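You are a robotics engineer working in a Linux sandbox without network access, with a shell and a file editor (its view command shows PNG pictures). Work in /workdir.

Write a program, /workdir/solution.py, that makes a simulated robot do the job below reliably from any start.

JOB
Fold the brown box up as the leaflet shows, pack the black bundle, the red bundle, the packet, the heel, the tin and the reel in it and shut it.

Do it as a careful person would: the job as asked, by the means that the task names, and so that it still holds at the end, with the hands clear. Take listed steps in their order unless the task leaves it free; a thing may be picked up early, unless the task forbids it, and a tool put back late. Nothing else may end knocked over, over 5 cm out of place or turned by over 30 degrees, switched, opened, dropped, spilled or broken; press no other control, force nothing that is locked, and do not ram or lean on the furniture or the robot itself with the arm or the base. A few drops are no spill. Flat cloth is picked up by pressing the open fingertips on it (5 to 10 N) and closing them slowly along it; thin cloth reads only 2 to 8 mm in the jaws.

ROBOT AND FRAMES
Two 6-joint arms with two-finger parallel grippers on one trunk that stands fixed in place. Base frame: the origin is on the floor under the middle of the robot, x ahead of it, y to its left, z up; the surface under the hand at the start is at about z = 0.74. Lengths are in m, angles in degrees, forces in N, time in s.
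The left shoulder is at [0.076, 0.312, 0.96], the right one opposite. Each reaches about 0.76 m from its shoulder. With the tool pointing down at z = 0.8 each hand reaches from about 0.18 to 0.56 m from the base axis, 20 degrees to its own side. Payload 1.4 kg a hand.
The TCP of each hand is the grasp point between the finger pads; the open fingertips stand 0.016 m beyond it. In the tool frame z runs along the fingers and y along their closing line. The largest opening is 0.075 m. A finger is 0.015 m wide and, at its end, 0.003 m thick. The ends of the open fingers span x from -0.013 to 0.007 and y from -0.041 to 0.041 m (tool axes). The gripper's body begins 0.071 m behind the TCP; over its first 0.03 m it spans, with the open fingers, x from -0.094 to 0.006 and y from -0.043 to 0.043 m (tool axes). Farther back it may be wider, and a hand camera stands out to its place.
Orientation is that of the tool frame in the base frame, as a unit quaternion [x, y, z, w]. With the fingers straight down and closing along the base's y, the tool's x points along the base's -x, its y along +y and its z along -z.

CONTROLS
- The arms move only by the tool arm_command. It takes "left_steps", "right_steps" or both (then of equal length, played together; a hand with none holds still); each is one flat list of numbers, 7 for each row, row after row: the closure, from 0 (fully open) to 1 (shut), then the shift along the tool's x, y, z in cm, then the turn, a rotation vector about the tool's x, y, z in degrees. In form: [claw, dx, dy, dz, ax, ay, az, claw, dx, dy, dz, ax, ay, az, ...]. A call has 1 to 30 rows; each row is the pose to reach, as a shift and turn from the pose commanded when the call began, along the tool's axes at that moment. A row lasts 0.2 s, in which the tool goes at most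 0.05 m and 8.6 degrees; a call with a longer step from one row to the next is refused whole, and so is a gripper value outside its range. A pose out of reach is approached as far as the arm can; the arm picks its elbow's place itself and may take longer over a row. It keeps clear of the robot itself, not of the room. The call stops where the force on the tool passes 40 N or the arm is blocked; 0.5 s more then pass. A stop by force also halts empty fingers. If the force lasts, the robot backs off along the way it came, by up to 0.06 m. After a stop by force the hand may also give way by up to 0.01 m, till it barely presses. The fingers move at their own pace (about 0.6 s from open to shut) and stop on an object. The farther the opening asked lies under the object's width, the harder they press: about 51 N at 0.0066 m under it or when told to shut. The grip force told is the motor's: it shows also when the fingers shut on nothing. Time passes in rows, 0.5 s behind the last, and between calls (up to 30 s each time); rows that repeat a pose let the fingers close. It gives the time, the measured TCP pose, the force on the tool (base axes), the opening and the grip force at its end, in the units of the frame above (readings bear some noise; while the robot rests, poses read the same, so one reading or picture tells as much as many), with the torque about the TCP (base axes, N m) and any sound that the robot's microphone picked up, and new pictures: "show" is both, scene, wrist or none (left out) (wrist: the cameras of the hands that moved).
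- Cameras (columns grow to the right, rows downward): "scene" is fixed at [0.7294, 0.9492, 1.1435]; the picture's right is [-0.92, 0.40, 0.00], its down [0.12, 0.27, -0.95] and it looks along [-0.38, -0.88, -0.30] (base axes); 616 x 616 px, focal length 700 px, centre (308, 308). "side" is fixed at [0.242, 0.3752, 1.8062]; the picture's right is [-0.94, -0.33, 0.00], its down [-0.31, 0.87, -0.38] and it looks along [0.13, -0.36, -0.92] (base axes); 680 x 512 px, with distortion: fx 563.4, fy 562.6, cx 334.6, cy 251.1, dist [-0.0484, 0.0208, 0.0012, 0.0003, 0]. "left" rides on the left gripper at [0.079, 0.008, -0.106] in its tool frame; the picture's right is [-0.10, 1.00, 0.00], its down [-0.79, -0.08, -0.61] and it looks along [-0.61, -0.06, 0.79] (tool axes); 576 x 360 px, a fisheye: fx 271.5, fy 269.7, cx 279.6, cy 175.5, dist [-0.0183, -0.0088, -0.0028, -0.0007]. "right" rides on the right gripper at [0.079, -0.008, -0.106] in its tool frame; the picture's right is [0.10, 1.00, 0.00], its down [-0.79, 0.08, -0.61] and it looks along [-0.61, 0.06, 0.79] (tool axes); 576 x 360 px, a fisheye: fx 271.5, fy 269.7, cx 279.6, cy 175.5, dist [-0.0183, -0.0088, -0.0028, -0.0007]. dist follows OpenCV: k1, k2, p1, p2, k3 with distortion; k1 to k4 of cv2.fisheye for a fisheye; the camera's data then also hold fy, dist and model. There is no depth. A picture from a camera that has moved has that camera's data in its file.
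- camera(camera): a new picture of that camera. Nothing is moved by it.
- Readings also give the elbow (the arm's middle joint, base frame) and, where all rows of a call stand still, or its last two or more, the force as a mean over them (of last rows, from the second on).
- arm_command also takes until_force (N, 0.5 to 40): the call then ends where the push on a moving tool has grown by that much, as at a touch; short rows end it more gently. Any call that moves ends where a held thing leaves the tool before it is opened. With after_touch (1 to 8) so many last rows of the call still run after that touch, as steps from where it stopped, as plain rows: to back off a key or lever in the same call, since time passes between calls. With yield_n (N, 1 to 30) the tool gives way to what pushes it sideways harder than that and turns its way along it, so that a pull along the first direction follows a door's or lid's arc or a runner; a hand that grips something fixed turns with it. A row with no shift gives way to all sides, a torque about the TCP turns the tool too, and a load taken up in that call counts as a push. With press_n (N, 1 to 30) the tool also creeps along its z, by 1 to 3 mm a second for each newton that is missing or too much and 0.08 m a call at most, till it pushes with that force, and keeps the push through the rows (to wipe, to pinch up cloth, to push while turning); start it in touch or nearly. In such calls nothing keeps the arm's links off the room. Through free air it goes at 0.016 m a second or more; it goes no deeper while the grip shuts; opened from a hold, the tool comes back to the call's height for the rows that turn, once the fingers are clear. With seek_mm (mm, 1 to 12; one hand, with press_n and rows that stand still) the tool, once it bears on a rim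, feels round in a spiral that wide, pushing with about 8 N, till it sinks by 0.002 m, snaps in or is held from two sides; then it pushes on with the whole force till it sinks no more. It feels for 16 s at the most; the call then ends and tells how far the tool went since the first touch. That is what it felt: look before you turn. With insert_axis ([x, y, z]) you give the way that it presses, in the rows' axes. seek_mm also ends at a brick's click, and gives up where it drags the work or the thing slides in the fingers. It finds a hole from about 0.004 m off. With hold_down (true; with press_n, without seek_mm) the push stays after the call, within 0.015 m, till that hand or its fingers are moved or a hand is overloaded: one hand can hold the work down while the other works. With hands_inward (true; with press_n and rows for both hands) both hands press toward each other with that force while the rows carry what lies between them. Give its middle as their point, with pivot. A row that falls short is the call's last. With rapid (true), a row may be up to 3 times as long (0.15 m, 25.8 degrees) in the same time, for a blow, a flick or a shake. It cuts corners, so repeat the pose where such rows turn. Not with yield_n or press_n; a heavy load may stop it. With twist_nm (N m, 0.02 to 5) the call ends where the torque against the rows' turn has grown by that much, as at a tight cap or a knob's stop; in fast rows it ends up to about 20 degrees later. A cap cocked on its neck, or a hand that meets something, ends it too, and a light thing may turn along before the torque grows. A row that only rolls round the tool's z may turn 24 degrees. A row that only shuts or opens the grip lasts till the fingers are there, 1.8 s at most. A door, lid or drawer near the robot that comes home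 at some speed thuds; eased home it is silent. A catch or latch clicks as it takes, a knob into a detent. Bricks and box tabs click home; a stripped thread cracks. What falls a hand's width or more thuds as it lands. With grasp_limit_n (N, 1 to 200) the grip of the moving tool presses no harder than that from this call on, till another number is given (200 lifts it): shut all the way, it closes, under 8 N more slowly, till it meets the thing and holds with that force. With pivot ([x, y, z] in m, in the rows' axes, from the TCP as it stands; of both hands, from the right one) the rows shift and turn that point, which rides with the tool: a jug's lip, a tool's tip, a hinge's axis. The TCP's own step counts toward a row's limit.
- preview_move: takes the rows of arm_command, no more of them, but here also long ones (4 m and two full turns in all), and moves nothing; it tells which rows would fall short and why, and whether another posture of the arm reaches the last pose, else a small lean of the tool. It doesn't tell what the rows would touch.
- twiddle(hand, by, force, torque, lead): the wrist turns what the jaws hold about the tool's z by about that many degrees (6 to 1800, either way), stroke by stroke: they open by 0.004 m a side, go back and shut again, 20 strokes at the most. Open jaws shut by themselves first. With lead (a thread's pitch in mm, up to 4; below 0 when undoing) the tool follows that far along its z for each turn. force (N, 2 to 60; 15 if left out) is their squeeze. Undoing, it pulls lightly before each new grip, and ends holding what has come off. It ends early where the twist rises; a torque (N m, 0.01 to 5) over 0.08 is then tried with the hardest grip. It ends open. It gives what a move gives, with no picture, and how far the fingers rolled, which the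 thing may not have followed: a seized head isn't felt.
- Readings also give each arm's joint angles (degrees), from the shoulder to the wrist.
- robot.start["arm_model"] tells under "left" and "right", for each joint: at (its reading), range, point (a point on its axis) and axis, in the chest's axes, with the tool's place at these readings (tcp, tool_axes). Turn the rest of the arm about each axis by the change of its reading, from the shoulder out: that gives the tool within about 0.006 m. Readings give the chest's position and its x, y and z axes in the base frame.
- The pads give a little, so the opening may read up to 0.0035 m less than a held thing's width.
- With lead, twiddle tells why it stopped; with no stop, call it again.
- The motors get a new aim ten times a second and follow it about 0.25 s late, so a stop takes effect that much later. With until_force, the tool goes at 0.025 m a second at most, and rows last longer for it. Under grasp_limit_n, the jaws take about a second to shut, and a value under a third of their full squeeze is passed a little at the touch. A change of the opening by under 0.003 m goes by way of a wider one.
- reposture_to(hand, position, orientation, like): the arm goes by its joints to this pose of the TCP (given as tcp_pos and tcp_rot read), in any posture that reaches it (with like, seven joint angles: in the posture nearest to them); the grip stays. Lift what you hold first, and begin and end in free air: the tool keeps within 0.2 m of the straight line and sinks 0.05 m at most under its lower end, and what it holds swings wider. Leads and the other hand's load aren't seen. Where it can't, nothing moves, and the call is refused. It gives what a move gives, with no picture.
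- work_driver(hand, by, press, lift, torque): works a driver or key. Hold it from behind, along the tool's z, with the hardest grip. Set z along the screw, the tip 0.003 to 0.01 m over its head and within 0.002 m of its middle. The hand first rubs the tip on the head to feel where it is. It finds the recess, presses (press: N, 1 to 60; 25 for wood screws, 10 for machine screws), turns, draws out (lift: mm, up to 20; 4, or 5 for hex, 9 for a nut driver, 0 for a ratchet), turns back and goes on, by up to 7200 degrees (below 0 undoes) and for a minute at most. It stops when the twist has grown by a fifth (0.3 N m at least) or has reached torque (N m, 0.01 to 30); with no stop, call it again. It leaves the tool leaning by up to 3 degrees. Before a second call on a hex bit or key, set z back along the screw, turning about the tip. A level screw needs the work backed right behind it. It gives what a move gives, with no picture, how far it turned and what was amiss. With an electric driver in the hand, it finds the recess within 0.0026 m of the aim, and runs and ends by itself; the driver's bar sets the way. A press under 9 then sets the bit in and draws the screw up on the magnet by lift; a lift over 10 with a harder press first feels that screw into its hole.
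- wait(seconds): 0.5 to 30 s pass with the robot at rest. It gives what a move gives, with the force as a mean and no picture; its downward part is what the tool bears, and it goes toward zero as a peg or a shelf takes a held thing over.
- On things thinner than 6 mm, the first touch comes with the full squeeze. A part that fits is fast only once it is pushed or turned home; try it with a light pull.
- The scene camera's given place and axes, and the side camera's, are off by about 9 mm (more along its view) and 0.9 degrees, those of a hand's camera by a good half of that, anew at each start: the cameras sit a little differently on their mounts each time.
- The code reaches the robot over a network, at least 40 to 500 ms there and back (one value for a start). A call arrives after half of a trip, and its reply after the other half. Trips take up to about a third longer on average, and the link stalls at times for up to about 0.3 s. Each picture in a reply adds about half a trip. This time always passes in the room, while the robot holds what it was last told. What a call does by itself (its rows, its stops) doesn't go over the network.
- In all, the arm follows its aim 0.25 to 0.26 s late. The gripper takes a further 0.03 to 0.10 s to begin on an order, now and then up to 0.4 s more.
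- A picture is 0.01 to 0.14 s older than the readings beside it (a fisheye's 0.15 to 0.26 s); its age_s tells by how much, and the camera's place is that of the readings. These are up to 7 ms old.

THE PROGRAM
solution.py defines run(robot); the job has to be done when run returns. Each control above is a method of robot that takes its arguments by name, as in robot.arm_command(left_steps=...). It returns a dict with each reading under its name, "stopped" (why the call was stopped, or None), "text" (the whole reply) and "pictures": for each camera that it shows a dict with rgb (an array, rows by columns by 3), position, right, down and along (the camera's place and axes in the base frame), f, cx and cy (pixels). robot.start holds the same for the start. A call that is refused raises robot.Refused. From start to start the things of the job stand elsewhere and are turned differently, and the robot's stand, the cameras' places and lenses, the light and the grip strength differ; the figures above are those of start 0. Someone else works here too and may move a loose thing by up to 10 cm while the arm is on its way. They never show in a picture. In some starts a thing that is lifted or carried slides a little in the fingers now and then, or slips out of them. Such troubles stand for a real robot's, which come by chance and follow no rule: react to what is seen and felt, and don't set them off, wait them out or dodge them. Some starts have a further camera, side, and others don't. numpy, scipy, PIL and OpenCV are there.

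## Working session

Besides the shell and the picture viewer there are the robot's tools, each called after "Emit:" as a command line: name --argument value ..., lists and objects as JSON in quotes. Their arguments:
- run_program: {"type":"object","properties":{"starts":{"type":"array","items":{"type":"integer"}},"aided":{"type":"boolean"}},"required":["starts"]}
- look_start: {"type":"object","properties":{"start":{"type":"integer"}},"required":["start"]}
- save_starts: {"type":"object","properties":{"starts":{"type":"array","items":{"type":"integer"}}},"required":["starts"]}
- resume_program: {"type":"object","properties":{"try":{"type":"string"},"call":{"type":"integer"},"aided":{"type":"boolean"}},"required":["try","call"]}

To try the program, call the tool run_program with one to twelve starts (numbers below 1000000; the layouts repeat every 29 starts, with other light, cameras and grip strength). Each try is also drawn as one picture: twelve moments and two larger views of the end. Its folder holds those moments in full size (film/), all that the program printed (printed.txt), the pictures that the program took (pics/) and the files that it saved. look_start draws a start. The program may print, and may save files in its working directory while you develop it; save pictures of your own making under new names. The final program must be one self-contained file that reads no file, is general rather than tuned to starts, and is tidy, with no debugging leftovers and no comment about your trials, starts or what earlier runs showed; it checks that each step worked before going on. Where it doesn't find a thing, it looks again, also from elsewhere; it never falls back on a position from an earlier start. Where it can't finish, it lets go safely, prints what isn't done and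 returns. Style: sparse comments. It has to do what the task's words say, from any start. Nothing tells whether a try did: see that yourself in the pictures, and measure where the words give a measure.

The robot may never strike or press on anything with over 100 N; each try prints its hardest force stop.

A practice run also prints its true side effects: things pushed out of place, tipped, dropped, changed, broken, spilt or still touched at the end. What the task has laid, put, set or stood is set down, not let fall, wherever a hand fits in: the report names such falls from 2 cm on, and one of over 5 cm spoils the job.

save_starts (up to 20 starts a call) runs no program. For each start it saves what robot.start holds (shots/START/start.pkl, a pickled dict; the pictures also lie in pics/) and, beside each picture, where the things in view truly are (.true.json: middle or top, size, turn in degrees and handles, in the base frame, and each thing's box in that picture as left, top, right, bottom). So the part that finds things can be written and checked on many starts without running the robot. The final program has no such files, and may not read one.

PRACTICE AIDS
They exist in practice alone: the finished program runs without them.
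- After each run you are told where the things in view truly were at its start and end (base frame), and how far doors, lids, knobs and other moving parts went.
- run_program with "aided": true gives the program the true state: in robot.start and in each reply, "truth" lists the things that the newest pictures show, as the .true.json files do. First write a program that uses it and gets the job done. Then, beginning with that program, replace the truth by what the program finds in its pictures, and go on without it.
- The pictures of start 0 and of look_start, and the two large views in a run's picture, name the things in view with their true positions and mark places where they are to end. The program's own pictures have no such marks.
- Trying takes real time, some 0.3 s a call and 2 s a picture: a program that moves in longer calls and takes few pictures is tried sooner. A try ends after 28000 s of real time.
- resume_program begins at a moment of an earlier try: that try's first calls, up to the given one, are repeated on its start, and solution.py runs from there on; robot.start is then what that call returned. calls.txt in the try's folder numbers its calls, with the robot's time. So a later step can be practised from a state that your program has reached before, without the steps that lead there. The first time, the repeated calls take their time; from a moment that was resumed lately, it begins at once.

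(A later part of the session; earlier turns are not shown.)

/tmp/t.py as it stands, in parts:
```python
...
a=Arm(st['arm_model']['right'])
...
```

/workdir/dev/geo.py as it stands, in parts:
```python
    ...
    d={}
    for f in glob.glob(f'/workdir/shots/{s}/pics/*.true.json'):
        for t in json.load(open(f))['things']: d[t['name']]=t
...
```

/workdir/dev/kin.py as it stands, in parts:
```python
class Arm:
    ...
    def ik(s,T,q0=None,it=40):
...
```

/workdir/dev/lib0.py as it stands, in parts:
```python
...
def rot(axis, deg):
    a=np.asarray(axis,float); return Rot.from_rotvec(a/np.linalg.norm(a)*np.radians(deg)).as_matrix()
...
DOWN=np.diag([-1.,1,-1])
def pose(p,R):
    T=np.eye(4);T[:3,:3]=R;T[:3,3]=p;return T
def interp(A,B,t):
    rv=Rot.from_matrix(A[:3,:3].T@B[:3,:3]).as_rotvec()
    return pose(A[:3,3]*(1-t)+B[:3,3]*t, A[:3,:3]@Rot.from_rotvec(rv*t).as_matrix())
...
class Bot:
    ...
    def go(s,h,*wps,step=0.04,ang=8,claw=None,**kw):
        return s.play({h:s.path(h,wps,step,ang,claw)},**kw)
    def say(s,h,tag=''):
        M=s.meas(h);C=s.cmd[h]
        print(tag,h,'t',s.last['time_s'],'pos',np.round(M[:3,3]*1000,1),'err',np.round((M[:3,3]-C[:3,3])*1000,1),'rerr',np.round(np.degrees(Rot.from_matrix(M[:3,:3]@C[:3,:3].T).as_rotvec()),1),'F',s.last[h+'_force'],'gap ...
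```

```bash
cd /workdir; cat dev/lib0.py dev/kin.py > solution.py; cat >> solution.py <<'E'
def run(robot):
    b=Bot(robot); arms={h:Arm(robot.start['arm_model'][h]) for h in ('left','right')}
    out=[]
    def snap(r): out.append({k:v for k,v in r.items()})
    cam=robot.start['pictures']['scene']['position']
    p=np.array([0.50,0.55,1.05]); 
    az=np.degrees(np.arctan2(cam[1]-p[1],cam[0]-p[0]))
    for yaw,c in ((az,0),(az,1),(az-90,0),(az-90,1)):
        T=pose([0.38,0.56,1.0],rot(Z,yaw)@DOWN); print(arms['left'].ik(T))
        r=b.go('left',T,T,T,T,claw=c,show='both'); b.say('left'); snap(r)
    b.go('left',pose([0.3,0.4,0.98],DOWN),claw=0)
    for T in (pose([0.30,-0.02,0.90],rot(Y,10)@DOWN),pose([0.40,-0.02,0.90],rot(Y,0)@DOWN),pose([0.55,-0.08,0.86],rot(Z,20)@rot(Y,-25)@DOWN),pose([0.62,-0.08,0.88],rot(Z,20)@rot(Y,-45)@DOWN)):
        print(arms['right'].ik(T))
        r=b.go('right',T,T,T,show='wrist'); b.say('right'); snap(r)
    pickle.dump(out,open('snaps.pkl','wb'))
E
```

```text
(no output)
```

Emit:
run_program --starts '[0]' --aided true

```text
start 0: the program ran to its end; ended at 20 s after 9 calls; force stops 0; side effects: none; picture: runs/004_start0/film.png
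truly, at the start (base frame, m): brown box middle [0.304, 0.002, 0.741], turned -93.0 degrees; black bundle middle [0.366, 0.256, 0.75], turned 17.0 degrees; brown box inside top [0.306, 0.002, 0.743], turned -93.0 degrees; red bundle middle [0.257, -0.262, 0.75], turned -96.0 degrees; packet middle [0.507, 0.242, 0.751], turned 58.0 degrees; heel middle [0.569, -0.205, 0.751], turned -49.0 degrees; tin middle [0.361, -0.246, 0.75], turned -85.0 degrees; reel middle [0.651, 0.275, 0.755], turned 37.0 degrees; brown box right side middle [0.298, -0.129, 0.741], turned to 0.0 degrees (shut 90.0, open 0.0); brown box right front ear middle [0.193, -0.124, 0.741], turned to -0.0 degrees (shut 90.0, open 0.0); brown box right back ear middle [0.401, -0.134, 0.741], turned to 0.0 degrees (shut 90.0, open 0.0); brown box front wall middle [0.201, 0.007, 0.741], turned to -0.0 degrees (shut 90.0, open 0.0); brown box back wall middle [0.408, -0.003, 0.741], turned to -0.0 degrees (shut 90.0, open 0.0); brown box wall top middle [0.173, 0.008, 0.741], turned to -0.0 degrees (shut 90.0, open 0.0); brown box right lid wing middle [0.504, -0.129, 0.741], turned to 0.0 degrees (shut 90.0, open 0.0); brown box inner wall middle [0.145, 0.009, 0.741], turned to -0.0 degrees (shut 90.0, open 0.0)
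truly, at the end (base frame, m): brown box middle [0.304, 0.002, 0.741], turned -93.0 degrees; black bundle middle [0.366, 0.256, 0.75], turned 17.0 degrees; brown box inside top [0.306, 0.002, 0.743], turned -93.0 degrees; red bundle middle [0.257, -0.262, 0.75], turned -96.0 degrees; packet middle [0.507, 0.242, 0.751], turned 58.0 degrees; heel middle [0.569, -0.205, 0.751], turned -49.0 degrees; tin middle [0.361, -0.246, 0.75], turned -85.0 degrees; reel middle [0.651, 0.275, 0.755], turned 37.0 degrees; brown box lid flap middle [0.6, -0.012, 0.741], turned to 0.0 degrees (shut 90.0, open 0.0); leaflet middle [0.771, -0.027, 0.873], turned -94.0 degrees; brown box right lid wing middle [0.504, -0.129, 0.741], turned to 0.0 degrees (shut 90.0, open 0.0); brown box lid middle [0.506, -0.008, 0.741], turned to 0.0 degrees (shut 90.0, open 0.0); brown box left lid wing middle [0.515, 0.113, 0.741], turned to 0.0 degrees (shut 90.0, open 0.0); brown box back wall middle [0.408, -0.003, 0.741], turned to -0.0 degrees (shut 90.0, open 0.0); brown box right back ear middle [0.401, -0.134, 0.741], turned to 0.0 degrees (shut 90.0, open 0.0); brown box left back ear middle [0.414, 0.128, 0.741], turned to 0.0 degrees (shut 90.0, open 0.0)
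truly, parts that move: brown box right side turns from 90 (shut) to 0 (open) degrees: 0 at the start, 0 to 0 on the way, 0 at the end; brown box right front ear turns from 90 (shut) to 0 (open) degrees: -0 at the start, -0 to -0 on the way, -0 at the end; brown box right back ear turns from 90 (shut) to 0 (open) degrees: 0 at the start, 0 to 0 on the way, 0 at the end; brown box front wall turns from 90 (shut) to 0 (open) degrees: -0 at the start, -0 to -0 on the way, -0 at the end; brown box back wall turns from 90 (shut) to 0 (open) degrees: -0 at the start, -0 to -0 on the way, -0 at the end; brown box wall top turns from 90 (shut) to 0 (open) degrees: -0 at the start, -0 to -0 on the way, -0 at the end; brown box right lid wing turns from 90 (shut) to 0 (open) degrees: 0 at the start, 0 to 0 on the way, 0 at the end; brown box inner wall turns from 90 (shut) to 0 (open) degrees: -0 at the start, -0 to -0 on the way, -0 at the end
(array([-41.0807,  56.3035,  15.4251, 108.2587,  90.001 ,  19.0274]), np.float64(-20.25866850588821))
 left t 1.9 pos [356.7 544.4 984.2] err [-23.3 -15.6 -15.8] rerr [  1.3  -0.3 -23.8] F [-3.9, -2.7, -1.5] gap 0.075 q [-39.0, 36.4, 0.0, 55.2, 87.2, 90.5, -2.6]
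(array([-41.0807,  56.3035,  15.4251, 108.2587,  90.001 ,  19.0274]), np.float64(-20.25866850588821))
 left t 4.0 pos [355.8 544.8 984.5] err [-24.2 -15.2 -15.5] rerr [  1.1  -0.3 -22.9] F [-1.4, -1.3, -0.2] gap 0.0 q [-39.2, 36.5, 0.0, 55.2, 87.4, 90.5, -2.0]
(array([-33.6147,  40.1704,  45.4418,  94.3805,  89.9979, -63.5054]), np.float64(-6.380501921677833))
 left t 7.8 pos [355.2 549.9 975. ] err [-24.8 -10.1 -25. ] rerr [ -0.2   0.8 -21.2] F [2.5, 1.9, 0.8] gap 0.075 q [-33.5, 26.9, 0.0, 72.4, 81.4, 90.5, -84.6]
(array([-33.6147,  40.1704,  45.4418,  94.3805,  89.9979, -63.5054]), np.float64(-6.380501921677833))
 left t 9.9 pos [355.3 549.2 975. ] err [-24.7 -10.8 -25. ] rerr [  0.    0.6 -21.4] F [2.2, 0.8, 1.6] gap 0.0 q [-33.4, 26.6, 0.0, 72.9, 81.0, 90.5, -84.7]
(array([41.887 , 37.3134, 75.6884, 74.4818, 83.3425, 41.4463]), np.float64(13.518198370808761))
 right t 13.9 pos [297.2 -26.4 900.7] err [-2.8 -6.4  0.7] rerr [-0.8 -0.   0.5] F [-1.6, -1.6, -0.3] gap 0.0749 q [41.7, 36.3, 0.0, 77.2, 74.5, 83.9, 40.8]
(array([36.0988, 50.3567, 50.7156, 78.929 , 90.0018, 36.0919]), np.float64(9.070997798540901))
 right t 15.7 pos [399.  -16.8 906.6] err [-1.   3.2  6.6] rerr [ 1.  -0.3 -0.6] F [-3.1, -1.8, -0.3] gap 0.0749 q [36.2, 49.5, 0.0, 50.7, 78.9, 89.4, 36.8]
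(array([24.4323, 50.992 , 59.5522, 44.5255, 91.8696,  4.0137]), np.float64(43.47453711491699))
 right t 17.8 pos [550.4 -80.8 872.6] err [ 0.4 -0.8 12.6] rerr [ 0.1 -0.8 -1. ] F [-0.3, 0.9, 0.9] gap 0.0749 q [24.5, 49.7, 0.0, 59.1, 45.6, 92.5, 4.9]
(array([21.6938, 48.1727, 68.1958, 18.6479, 91.1943,  1.1939]), np.float64(52.19577772108528))
 right t 19.6 pos [617.3 -79.9 867.5] err [ -2.7   0.1 -12.5] rerr [-0.6  1.7 -0.4] F [3.0, 1.4, 0.1] gap 0.0749 q [21.8, 49.7, 0.0, 67.4, 19.7, 91.5, 1.7]
```

```bash
cd /workdir; ls runs/004_start0 runs/004_start0/pics | tr '\n' ' '; cat > dev/cam.py <<'E'
def project(c,P):
    P=np.asarray(P,float)
    v=(P-c['position'])@np.array([c['right'],c['down'],c['along']]).T
    x,y,z=v[...,0],v[...,1],v[...,2]
    k=c.get('dist');fy=c.get('fy',c['f'])
    if c.get('model')=='fisheye':
        r=np.hypot(x,y)+1e-12;t=np.arctan2(r,z);t2=t*t
        g=t*(1+t2*(k[0]+t2*(k[1]+t2*(k[2]+t2*k[3]))))/r
        u,w=x*g,y*g
    else:
        u,w=x/z,y/z
        if k is not None:
            r2=u*u+w*w;g=1+r2*(k[0]+r2*(k[1]+r2*k[4]))
            u,w=u*g+2*k[2]*u*w+k[3]*(r2+2*u*u),w*g+k[2]*(r2+2*w*w)+2*k[3]*u*w
    return np.stack([c['f']*u+c['cx'],fy*w+c['cy']],-1)
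def rays(c,px):
    px=np.asarray(px,float)
    u,w=(px[...,0]-c['cx'])/c['f'],(px[...,1]-c['cy'])/c.get('fy',c['f']);k=c.get('dist')
    if c.get('model')=='fisheye':
        d=np.hypot(u,w)+1e-12;t=d.copy()
        for _ in range(8):
            t2=t*t;t=d/(1+t2*(k[0]+t2*(k[1]+t2*(k[2]+t2*k[3]))))
        v=np.stack([u/d*np.sin(t),w/d*np.sin(t),np.cos(t)],-1)
    else:
        x,y=u,w
        if k is not None:
            for _ in range(8):
                r2=x*x+y*y;g=1+r2*(k[0]+r2*(k[1]+r2*k[4]))
                x,y=(u-2*k[2]*x*y-k[3]*(r2+2*x*x))/g,(w-k[2]*(r2+2*y*y)-2*k[3]*x*y)/g
        v=np.stack([x,y,np.ones_like(x)],-1);v/=np.linalg.norm(v,axis=-1,keepdims=True)
    return v@np.array([c['right'],c['down'],c['along']])
E
cat dev/lib0.py dev/cam.py > /tmp/t.py; cat >> /tmp/t.py <<'E'
S=pickle.load(open('/workdir/runs/004_start0/snaps.pkl','rb'))
tiles=[]
for r in S[:4]:
    c=r['pictures']['scene'];T=pose(r['left_tcp_pos'],Rot.from_quat(r['left_tcp_rot']).as_matrix())
    o=project(c,T[:3,3]); print(o, T[:3,:3].T@(c['position']-T[:3,3]))
    im=cv2.warpAffine(c['rgb'],np.array([[1.5,0,250-1.5*o[0]],[0,1.5,480-1.5*o[1]]]),(500,540),flags=cv2.INTER_CUBIC)
    im=(255*(im/255.)**0.6).astype(np.uint8)
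    tiles.append(im)
cv2.imwrite('/tmp/a.png',np.hstack(tiles)[...,::-1])
t=[r['pictures']['right']['rgb'] for r in S[4:]]
cv2.imwrite('/tmp/b.png',cv2.resize(np.vstack([np.hstack(t[:2]),np.hstack(t[2:])]),None,fx=1.4,fy=1.4,interpolation=cv2.INTER_CUBIC)[...,::-1])
E
python3 /tmp/t.py
```

```text
runs/004_start0: calls.txt film film.png pics printed.txt snaps.pkl solution.py  runs/004_start0/pics: 000_left.json 000_left.png 000_right.json 000_right.png 000_scene.json 000_scene.png 000_side.json 000_side.png 001_left.json 001_left.png 001_scene.json 001_scene.png 002_left.json 002_left.png 002_scene.json 002_scene.png 003_left.json 003_left.png 003_scene.json 003_scene.png 004_left.json 004_left.png 004_scene.json 004_scene.png 006_right.json 006_right.png 007_right.json 007_right.png 009_right.json 009_right.png 010_right.json 010_right.png [543.1089 304.2621] [-0.5432  0.1066 -0.1473]
[544.4215 303.8971] [-0.5448  0.0976 -0.1485]
[548.3515 317.3144] [ 0.077   0.5402 -0.1736]
[547.6207 317.072 ] [ 0.0795  0.541  -0.1712]
```

View /tmp/a.png

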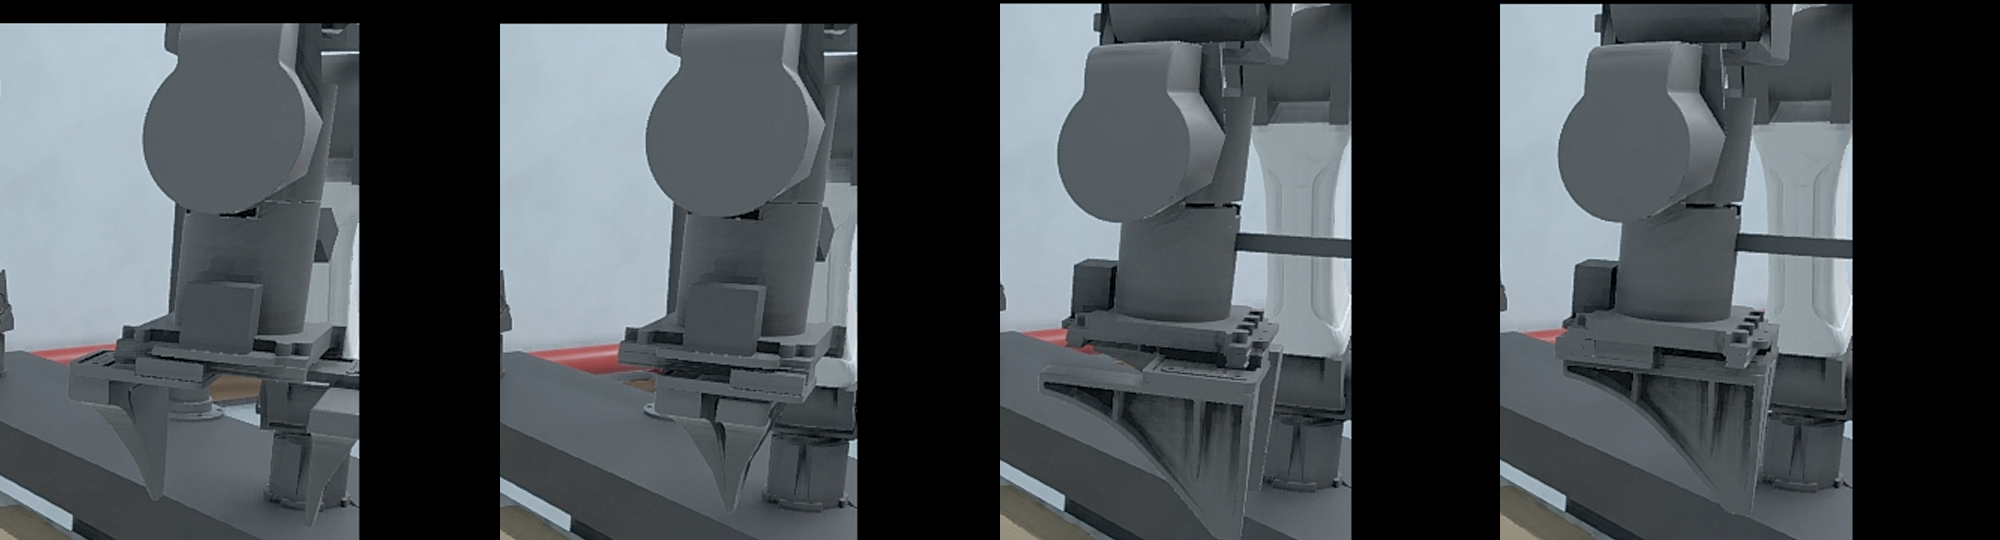

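View /tmp/b.png

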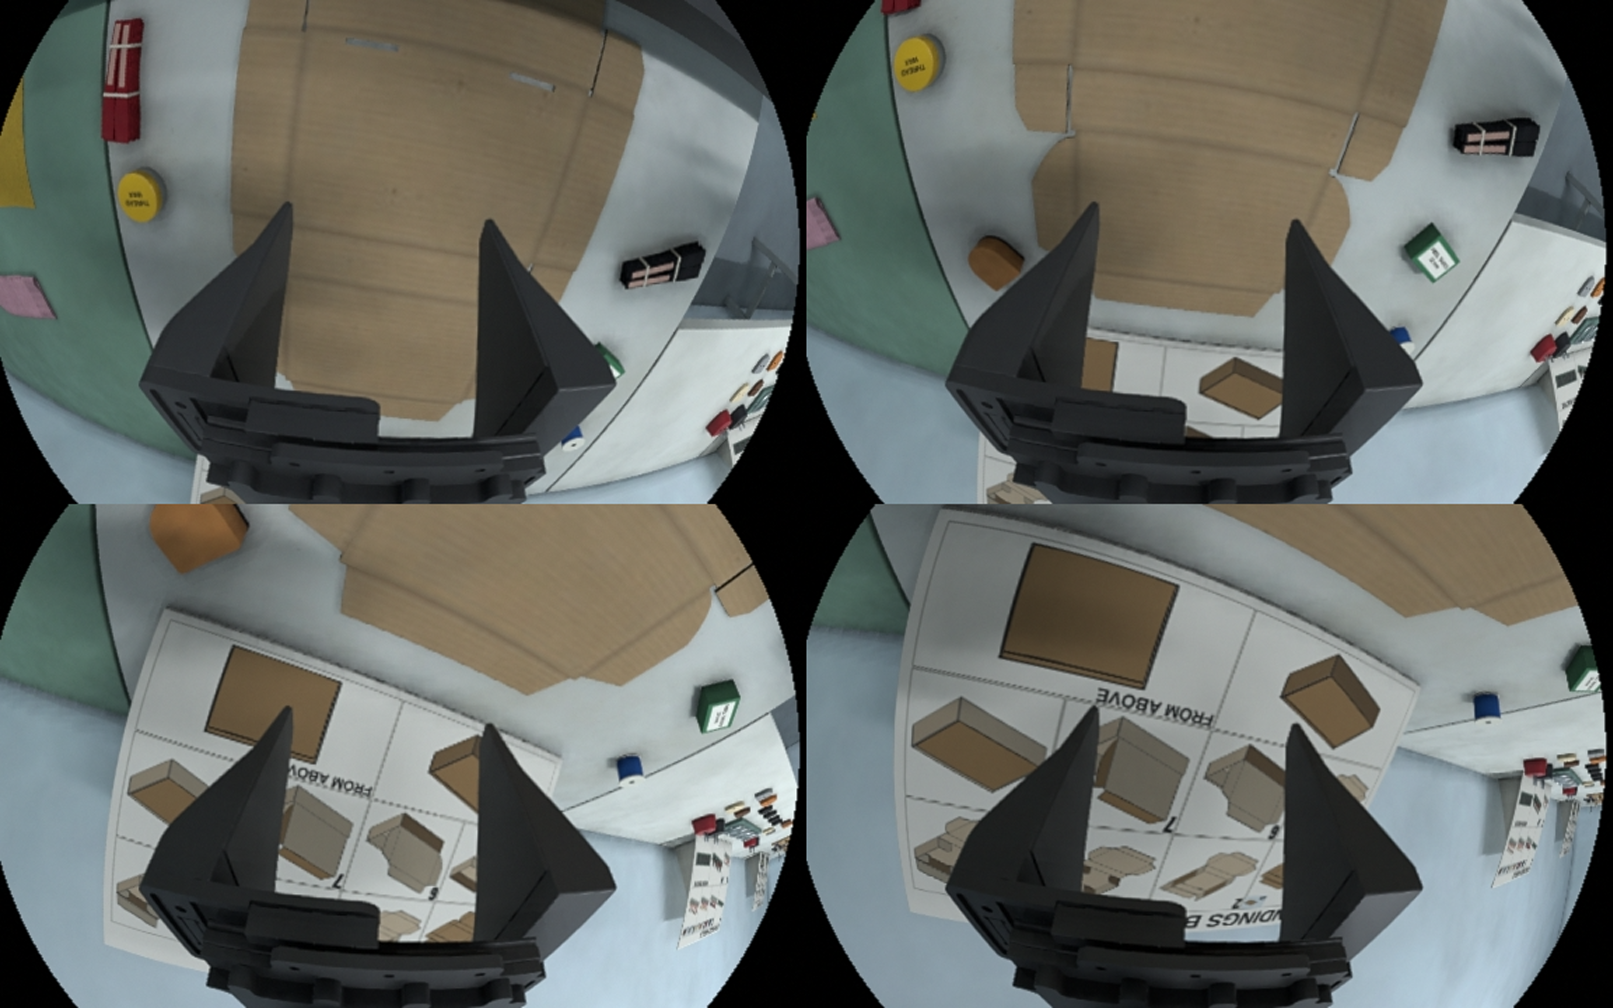

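```bash
cd /workdir
cat dev/lib0.py dev/cam.py > /tmp/t.py; cat >> /tmp/t.py <<'E'
import json,glob
def truth(s):
    d={}
    for f in glob.glob(f'/workdir/shots/{s}/pics/*.true.json'):
        for t in json.load(open(f))['things']: d[t['name']]=t
    return d
xs=np.arange(-215,345,0.4);ys=np.arange(175,-175,-0.4)
G=np.stack(np.meshgrid(xs,ys),-1)/1000
ims=[]
for s in (5,17,18,23,27,3,9,13,14,6):
    c=pickle.load(open(f'/workdir/shots/{s}/start.pkl','rb'))['pictures']['side'];b=truth(s)['brown box']
    R=rot(Z,b['yaw']+90)
    P=np.concatenate([G,np.zeros(G.shape[:2]+(1,))],-1)@R.T+np.array(b['centre'][:2]+[0.743])
    uv=project(c,P).astype(np.float32)
    im=cv2.remap(c['rgb'],uv[...,0],uv[...,1],cv2.INTER_CUBIC).astype(np.float32)
    ims.append(im)
f=lambda im: cv2.GaussianBlur((im[...,0]-im[...,2])/(im.sum(-1)+10),(0,0),2)
ref=f(ims[0]);acc=[ims[0]/ims[0][300:500,400:600].mean((0,1))]
for im in ims[1:]:
    W=np.eye(3,dtype=np.float32)
    sh=cv2.phaseCorrelate(ref-ref.mean(),f(im)-f(im).mean())[0]
    for sg in (16,6,1):
        cc,W=cv2.findTransformECC(cv2.GaussianBlur(ref,(0,0),sg),cv2.GaussianBlur(f(im),(0,0),sg),W,cv2.MOTION_HOMOGRAPHY,(3,60,1e-6))
    w=cv2.warpPerspective(im,W,im.shape[1::-1],flags=cv2.INTER_CUBIC|cv2.WARP_INVERSE_MAP)
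    acc.append(w/w[300:500,400:600].mean((0,1)))
    k=np.float32([[[(x+215)/0.4,(175-y)/0.4]] for x,y in ((0,0),(300,0),(0,150))]);print(round(cc,3),(cv2.perspectiveTransform(k,W)-k).ravel()*0.4)
m=np.clip(np.median(acc,0)*np.array([150,120,85]),0,255)
m=np.clip(m+1.5*(m-cv2.GaussianBlur(m,(0,0),4)),0,255).astype(np.uint8)
for x in range(-200,345,50): cv2.putText(m,str(x),(int((x+215)/0.4),12),0,0.4,(255,0,0));cv2.line(m,(int((x+215)/0.4),0),(int((x+215)/0.4),20),(255,0,0))
cv2.imwrite('/tmp/a.png',m[...,::-1])
E
python3 /tmp/t.py
```

```text
0.969 [15.4928  3.359  10.2733 -0.0083 14.3091  3.1614]
0.996 [14.124   1.8959 13.1741 -5.4503 10.1583  2.0314]
0.997 [15.2    -3.5366 16.6165 -5.4847 14.2381 -4.3257]
0.994 [ 6.2698 21.7244  6.4366 23.9543  6.9034 21.2718]
0.971 [ 11.3382 -13.0497   7.2576 -21.1612   8.4264 -12.4447]
0.964 [10.9189  3.1646  7.0754 -5.1886  7.7158  3.9663]
0.913 [31.624   3.9669 11.0499 -2.8095 16.6067 -3.3329]
0.982 [-2.2515  5.1007 -2.5557  1.9285 -4.1095  4.6694]
0.943 [ 6.8814 10.9121 -1.6785  8.5722  8.5058  6.4117]
```

View /tmp/a.png

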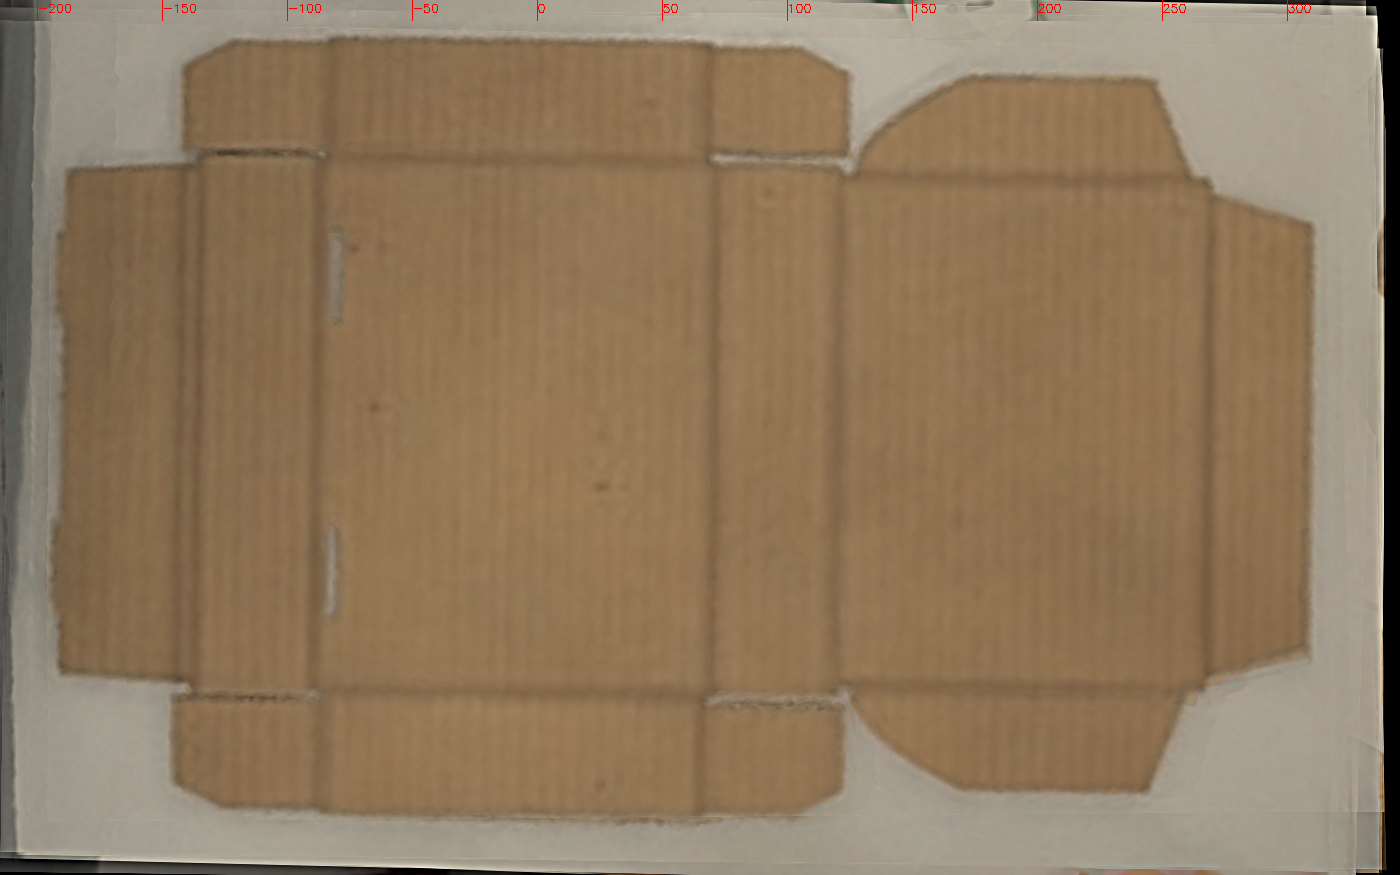

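```bash
cd /workdir; cat dev/lib0.py dev/kin.py > solution.py; cat >> solution.py <<'E'
def run(robot):
    b=Bot(robot); arms={h:Arm(robot.start['arm_model'][h]) for h in ('left','right')}
    out=[robot.start]; rng=np.random.default_rng(1)
    def rec(h,r): out.append(dict(r,h=h,cmd=b.cmd[h].copy()))
    for h,sg in (('right',-1),('left',1)):
        a=arms[h]
        b.go(h,pose([0.33,sg*0.25,0.92],DOWN))
        for i in range(26):
            while True:
                p=np.array([rng.uniform(0.28,0.55),0.04+sg*rng.uniform(-0.08,0.15),rng.uniform(0.82,0.88)])
                az=np.degrees(np.arctan2(p[1]-sg*0.3,p[0]-0.06))
                T=pose(p,rot(Z,az)@rot(Y,-rng.uniform(-5,25))@rot(X,rng.uniform(-20,20))@rot(Z,rng.uniform(-80,80))@DOWN)
                if all(a.ik(interp(b.cmd[h],T,t))[1]>8 for t in (0.25,0.5,0.75,1)): break
            rec(h,b.go(h,T,T,claw=0,show='wrist'))
            if i%4==0:
                rec(h,b.go(h,T,T,T,T))
                d=rng.normal(size=3);d/=np.linalg.norm(d)
                for k in (1,2,3,4,5,4,3,2,1,0):
                    rec(h,b.go(h,pose(p+d*0.004*k,T[:3,:3])))
        b.go(h,pose([0.3,sg*0.35,0.95],DOWN))
    pickle.dump(out,open('snaps.pkl','wb'))
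E
```

```text
(no output)
```

Emit:
run_program --starts '[10,18]'

```text
start 10: the program ran to its end; ended at 260 s after 210 calls; force stops 0; side effects: none; picture: runs/005_start10/film.png
truly, at the start (base frame, m): brown box middle [0.392, 0.04, 0.741], turned -90.0 degrees; black bundle middle [0.257, 0.29, 0.75], turned 21.0 degrees; brown box inside top [0.393, 0.04, 0.743], turned -90.0 degrees; red bundle middle [0.434, -0.251, 0.75], turned -116.0 degrees; packet middle [0.478, 0.25, 0.751], turned 163.0 degrees; heel middle [0.68, -0.226, 0.751], turned 73.0 degrees; tin middle [0.585, -0.205, 0.75], turned -2.0 degrees; reel middle [0.565, 0.24, 0.755], turned 147.0 degrees; yellow duster middle [0.373, -0.577, 0.74]; pink sock middle [0.64, -0.682, 0.743]; brown box left front ear middle [0.287, 0.172, 0.741], turned to -0.0 degrees (shut 90.0, open 0.0); brown box left side middle [0.392, 0.171, 0.741], turned to 0.0 degrees (shut 90.0, open 0.0)
truly, at the end (base frame, m): brown box middle [0.392, 0.04, 0.741], turned -90.0 degrees; black bundle middle [0.257, 0.29, 0.75], turned 21.0 degrees; brown box inside top [0.393, 0.04, 0.743], turned -90.0 degrees; red bundle middle [0.434, -0.251, 0.75], turned -116.0 degrees; packet middle [0.478, 0.25, 0.751], turned 163.0 degrees; heel middle [0.68, -0.226, 0.751], turned 73.0 degrees; tin middle [0.585, -0.205, 0.75], turned -2.0 degrees; reel middle [0.565, 0.24, 0.755], turned 147.0 degrees; brown box left front ear middle [0.287, 0.172, 0.741], turned to -0.0 degrees (shut 90.0, open 0.0); brown box left side middle [0.392, 0.171, 0.741], turned to 0.0 degrees (shut 90.0, open 0.0); yellow duster middle [0.373, -0.577, 0.74]; brown box left back ear middle [0.496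, 0.17, 0.741], turned to 0.0 degrees (shut 90.0, open 0.0); brown box right front ear middle [0.286, -0.091, 0.741], turned to -0.0 degrees (shut 90.0, open 0.0); brown box right side middle [0.391, -0.091, 0.741], turned to 0.0 degrees (shut 90.0, open 0.0); brown box front wall middle [0.288, 0.04, 0.741], turned to -0.0 degrees (shut 90.0, open 0.0); brown box wall top middle [0.26, 0.041, 0.741], turned to -0.0 degrees (shut 90.0, open 0.0)
truly, parts that move: brown box left front ear turns from 90 (shut) to 0 (open) degrees: -0 at the start, -0 to -0 on the way, -0 at the end; brown box left side turns from 90 (shut) to 0 (open) degrees: 0 at the start, 0 to 0 on the way, 0 at the end; brown box right front ear turns from 90 (shut) to 0 (open) degrees: -0 at the start, -0 to -0 on the way, -0 at the end; brown box right side turns from 90 (shut) to 0 (open) degrees: 0 at the start, 0 to 0 on the way, 0 at the end; brown box right back ear turns from 90 (shut) to 0 (open) degrees: 0 at the start, 0 to 0 on the way, 0 at the end; brown box front wall turns from 90 (shut) to 0 (open) degrees: -0 at the start, -0 to -0 on the way, -0 at the end; brown box wall top turns from 90 (shut) to 0 (open) degrees: -0 at the start, -0 to -0 on the way, -0 at the end; brown box inner wall turns from 90 (shut) to 0 (open) degrees: -0 at the start, -0 to -0 on the way, -0 at the end

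start 18: the program ran to its end; ended at 277 s after 210 calls; force stops 0; side effects: none; picture: runs/005_start18/film.png
truly, at the start (base frame, m): brown box middle [0.401, 0.035, 0.741], turned -90.0 degrees; black bundle middle [0.337, 0.253, 0.75], turned -79.0 degrees; brown box inside top [0.402, 0.035, 0.743], turned -90.0 degrees; red bundle middle [0.407, -0.203, 0.75], turned -132.0 degrees; packet middle [0.611, 0.238, 0.751], turned 54.0 degrees; heel middle [0.647, -0.169, 0.751], turned -62.0 degrees; tin middle [0.517, -0.188, 0.75], turned -142.0 degrees; reel middle [0.312, 0.315, 0.755], turned 93.0 degrees; yellow duster middle [0.373, -0.577, 0.74]; brown box left front ear middle [0.296, 0.166, 0.741], turned to -0.0 degrees (shut 90.0, open 0.0); brown box left side middle [0.401, 0.166, 0.741], turned to 0.0 degrees (shut 90.0, open 0.0); brown box right front ear middle [0.296, -0.096, 0.741], turned to -0.0 degrees (shut 90.0, open 0.0); brown box right side middle [0.401, -0.096, 0.741], turned to 0.0 degrees (shut 90.0, open 0.0)
truly, at the end (base frame, m): brown box middle [0.401, 0.035, 0.741], turned -90.0 degrees; black bundle middle [0.337, 0.253, 0.75], turned -79.0 degrees; brown box inside top [0.402, 0.035, 0.743], turned -90.0 degrees; red bundle middle [0.407, -0.203, 0.75], turned -132.0 degrees; packet middle [0.611, 0.238, 0.751], turned 54.0 degrees; heel middle [0.647, -0.169, 0.751], turned -62.0 degrees; tin middle [0.517, -0.188, 0.75], turned -142.0 degrees; reel middle [0.312, 0.315, 0.755], turned 93.0 degrees; brown box left front ear middle [0.296, 0.166, 0.741], turned to -0.0 degrees (shut 90.0, open 0.0); brown box left side middle [0.401, 0.166, 0.741], turned to 0.0 degrees (shut 90.0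, open 0.0); yellow duster middle [0.373, -0.577, 0.74]; brown box right front ear middle [0.296, -0.096, 0.741], turned to -0.0 degrees (shut 90.0, open 0.0); brown box right side middle [0.401, -0.096, 0.741], turned to 0.0 degrees (shut 90.0, open 0.0); brown box left back ear middle [0.504, 0.166, 0.741], turned to 0.0 degrees (shut 90.0, open 0.0); brown box front wall middle [0.297, 0.035, 0.741], turned to -0.0 degrees (shut 90.0, open 0.0); brown box wall top middle [0.269, 0.035, 0.741], turned to -0.0 degrees (shut 90.0, open 0.0)
truly, parts that move: brown box left front ear turns from 90 (shut) to 0 (open) degrees: -0 at the start, -0 to -0 on the way, -0 at the end; brown box left side turns from 90 (shut) to 0 (open) degrees: 0 at the start, 0 to 0 on the way, 0 at the end; brown box right front ear turns from 90 (shut) to 0 (open) degrees: -0 at the start, -0 to -0 on the way, -0 at the end; brown box right side turns from 90 (shut) to 0 (open) degrees: 0 at the start, 0 to 0 on the way, 0 at the end; brown box right back ear turns from 90 (shut) to 0 (open) degrees: 0 at the start, 0 to 0 on the way, 0 at the end; brown box front wall turns from 90 (shut) to 0 (open) degrees: -0 at the start, -0 to -0 on the way, -0 at the end; brown box wall top turns from 90 (shut) to 0 (open) degrees: -0 at the start, -0 to -0 on the way, -0 at the end; brown box inner wall turns from 90 (shut) to 0 (open) degrees: -0 at the start, -0 to -0 on the way, -0 at the end
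```

```bash
ls /workdir/runs
```

```text
003_start10
004_start0
005_start10
005_start18
```

```bash
cd /workdir; cat dev/lib0.py dev/kin.py dev/cam.py > /tmp/t.py; cat >> /tmp/t.py <<'E'
np.set_printoptions(precision=2)
K=[0,1,3,4,5,6]
for run in ('005_start10','005_start18'):
  S=pickle.load(open(f'/workdir/runs/{run}/snaps.pkl','rb'))
  for h in ('right','left'):
    a=Arm(S[0]['arm_model'][h]);rows=[];prev=None
    for r in S[1:]:
        if r['h']!=h: continue
        qr=np.array(r[h+'_joint angles'])[K]
        qm=a.ik(pose(r[h+'_tcp_pos'],Rot.from_quat(r[h+'_tcp_rot']).as_matrix()),qr)[0]
        qc=a.ik(r['cmd'],qm)[0]
        if prev is not None:
            qp=a.ik(interp(prev,r['cmd'],0.93),qm)[0]
            rows.append((qc-qp,qr-qc,bool(r.get('pictures')),qc,qr-qm,'reach' in r['text']))
        prev=r['cmd']
    D=np.array([r[0] for r in rows if r[2]]);E=np.array([r[1] for r in rows if r[2]])
    print(run,h,'fk mismatch',np.abs([r[4] for r in rows]).mean(0),sum(r[5] for r in rows))
    for j in range(6):
        p=E[D[:,j]>0.3,j];n=E[D[:,j]<-0.3,j]
        print(' j',j,'pos %.2f+-%.2f  neg %.2f+-%.2f'%(p.mean(),p.std(),n.mean(),n.std()))
    if run.endswith('10') and h=='right':
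        for r in rows[13:27]: print(r[3],r[1])
E
python3 /tmp/t.py
```

```text
005_start10 right fk mismatch [0.03 0.05 0.08 0.07 0.05 0.05] 0
 j 0 pos -0.18+-0.20  neg -0.16+-0.23
 j 1 pos -0.72+-0.87  neg 1.18+-0.78
 j 2 pos -0.75+-0.23  neg 0.87+-0.54
 j 3 pos -0.81+-0.27  neg 0.96+-0.25
 j 4 pos -0.83+-0.29  neg 0.86+-0.13
 j 5 pos -0.76+-0.18  neg 0.71+-0.34
[ 59.15  54.82  48.81  67.79 106.48 -12.86] [-0.05 -1.22  0.89 -0.99 -0.88  0.46]
[ 59.18  20.55 107.47  41.07 101.69 -44.25] [ 0.12  1.55 -0.87  1.13  1.01  1.35]
[ 59.18  20.55 107.47  41.07 101.69 -44.25] [ 0.12  1.55 -0.87  0.73  0.91  0.95]
[ 59.79  20.67 107.04  41.5  101.81 -43.64] [ 0.11  1.33 -0.44  0.3   0.79  0.34]
[ 60.39  20.8  106.6   41.94 101.92 -43.04] [-0.09  1.2  -0.   -0.14  0.68 -0.16]
[ 60.98  20.94 106.15  42.37 102.03 -42.44] [-0.18  1.06  0.45 -0.57  0.67 -0.36]
[ 61.58  21.09 105.68  42.82 102.14 -41.84] [-0.18  0.81  1.02 -0.72  0.56 -0.36]
[ 62.17  21.24 105.2   43.26 102.24 -41.25] [-0.17  0.66  1.   -0.76  0.46 -0.45]
[ 61.58  21.09 105.68  42.82 102.14 -41.84] [ 0.12  0.81  0.52 -0.32  0.56  0.24]
[ 60.98  20.94 106.15  42.37 102.03 -42.44] [0.32 1.06 0.05 0.13 0.57 0.64]
[ 60.39  20.8  106.6   41.94 101.92 -43.04] [ 0.31  1.2  -0.5   0.56  0.68  0.64]
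[ 59.79  20.67 107.04  41.5  101.81 -43.64] [ 0.21  1.33 -0.84  0.8   0.79  0.64]
[ 59.18  20.55 107.47  41.07 101.69 -44.25] [ 0.32  1.45 -0.77  0.73  0.91  0.55]
[ 53.41  16.2  117.18  30.82 105.82 -36.83] [ 0.29  1.5  -0.98  1.08 -0.72 -0.67]
005_start10 left fk mismatch [0.03 0.05 0.09 0.08 0.04 0.04] 0
 j 0 pos -0.17+-0.24  neg 0.02+-0.22
 j 1 pos -0.80+-0.79  neg 1.42+-0.24
 j 2 pos -0.68+-0.50  neg 0.86+-0.59
 j 3 pos -0.68+-0.39  neg 0.70+-0.32
 j 4 pos -0.79+-0.18  neg 0.75+-0.22
 j 5 pos -1.09+-0.24  neg 0.95+-0.25
005_start18 right fk mismatch [0.03 0.04 0.07 0.07 0.04 0.05] 0
 j 0 pos -0.09+-0.22  neg 0.12+-0.20
 j 1 pos -1.12+-0.55  neg 1.24+-0.66
 j 2 pos -0.72+-0.31  neg 0.95+-0.47
 j 3 pos -0.77+-0.39  neg 0.98+-0.21
 j 4 pos -0.86+-0.34  neg 0.80+-0.16
 j 5 pos -0.98+-0.12  neg 1.04+-0.22
005_start18 left fk mismatch [0.03 0.05 0.1  0.08 0.04 0.05] 0
 j 0 pos -0.07+-0.13  neg 0.23+-0.14
 j 1 pos -0.87+-0.94  neg 1.51+-0.19
 j 2 pos -0.60+-0.25  neg 0.97+-0.44
 j 3 pos -0.80+-0.35  neg 0.72+-0.26
 j 4 pos -0.90+-0.18  neg 0.87+-0.28
 j 5 pos -0.80+-0.22  neg 0.81+-0.12
```

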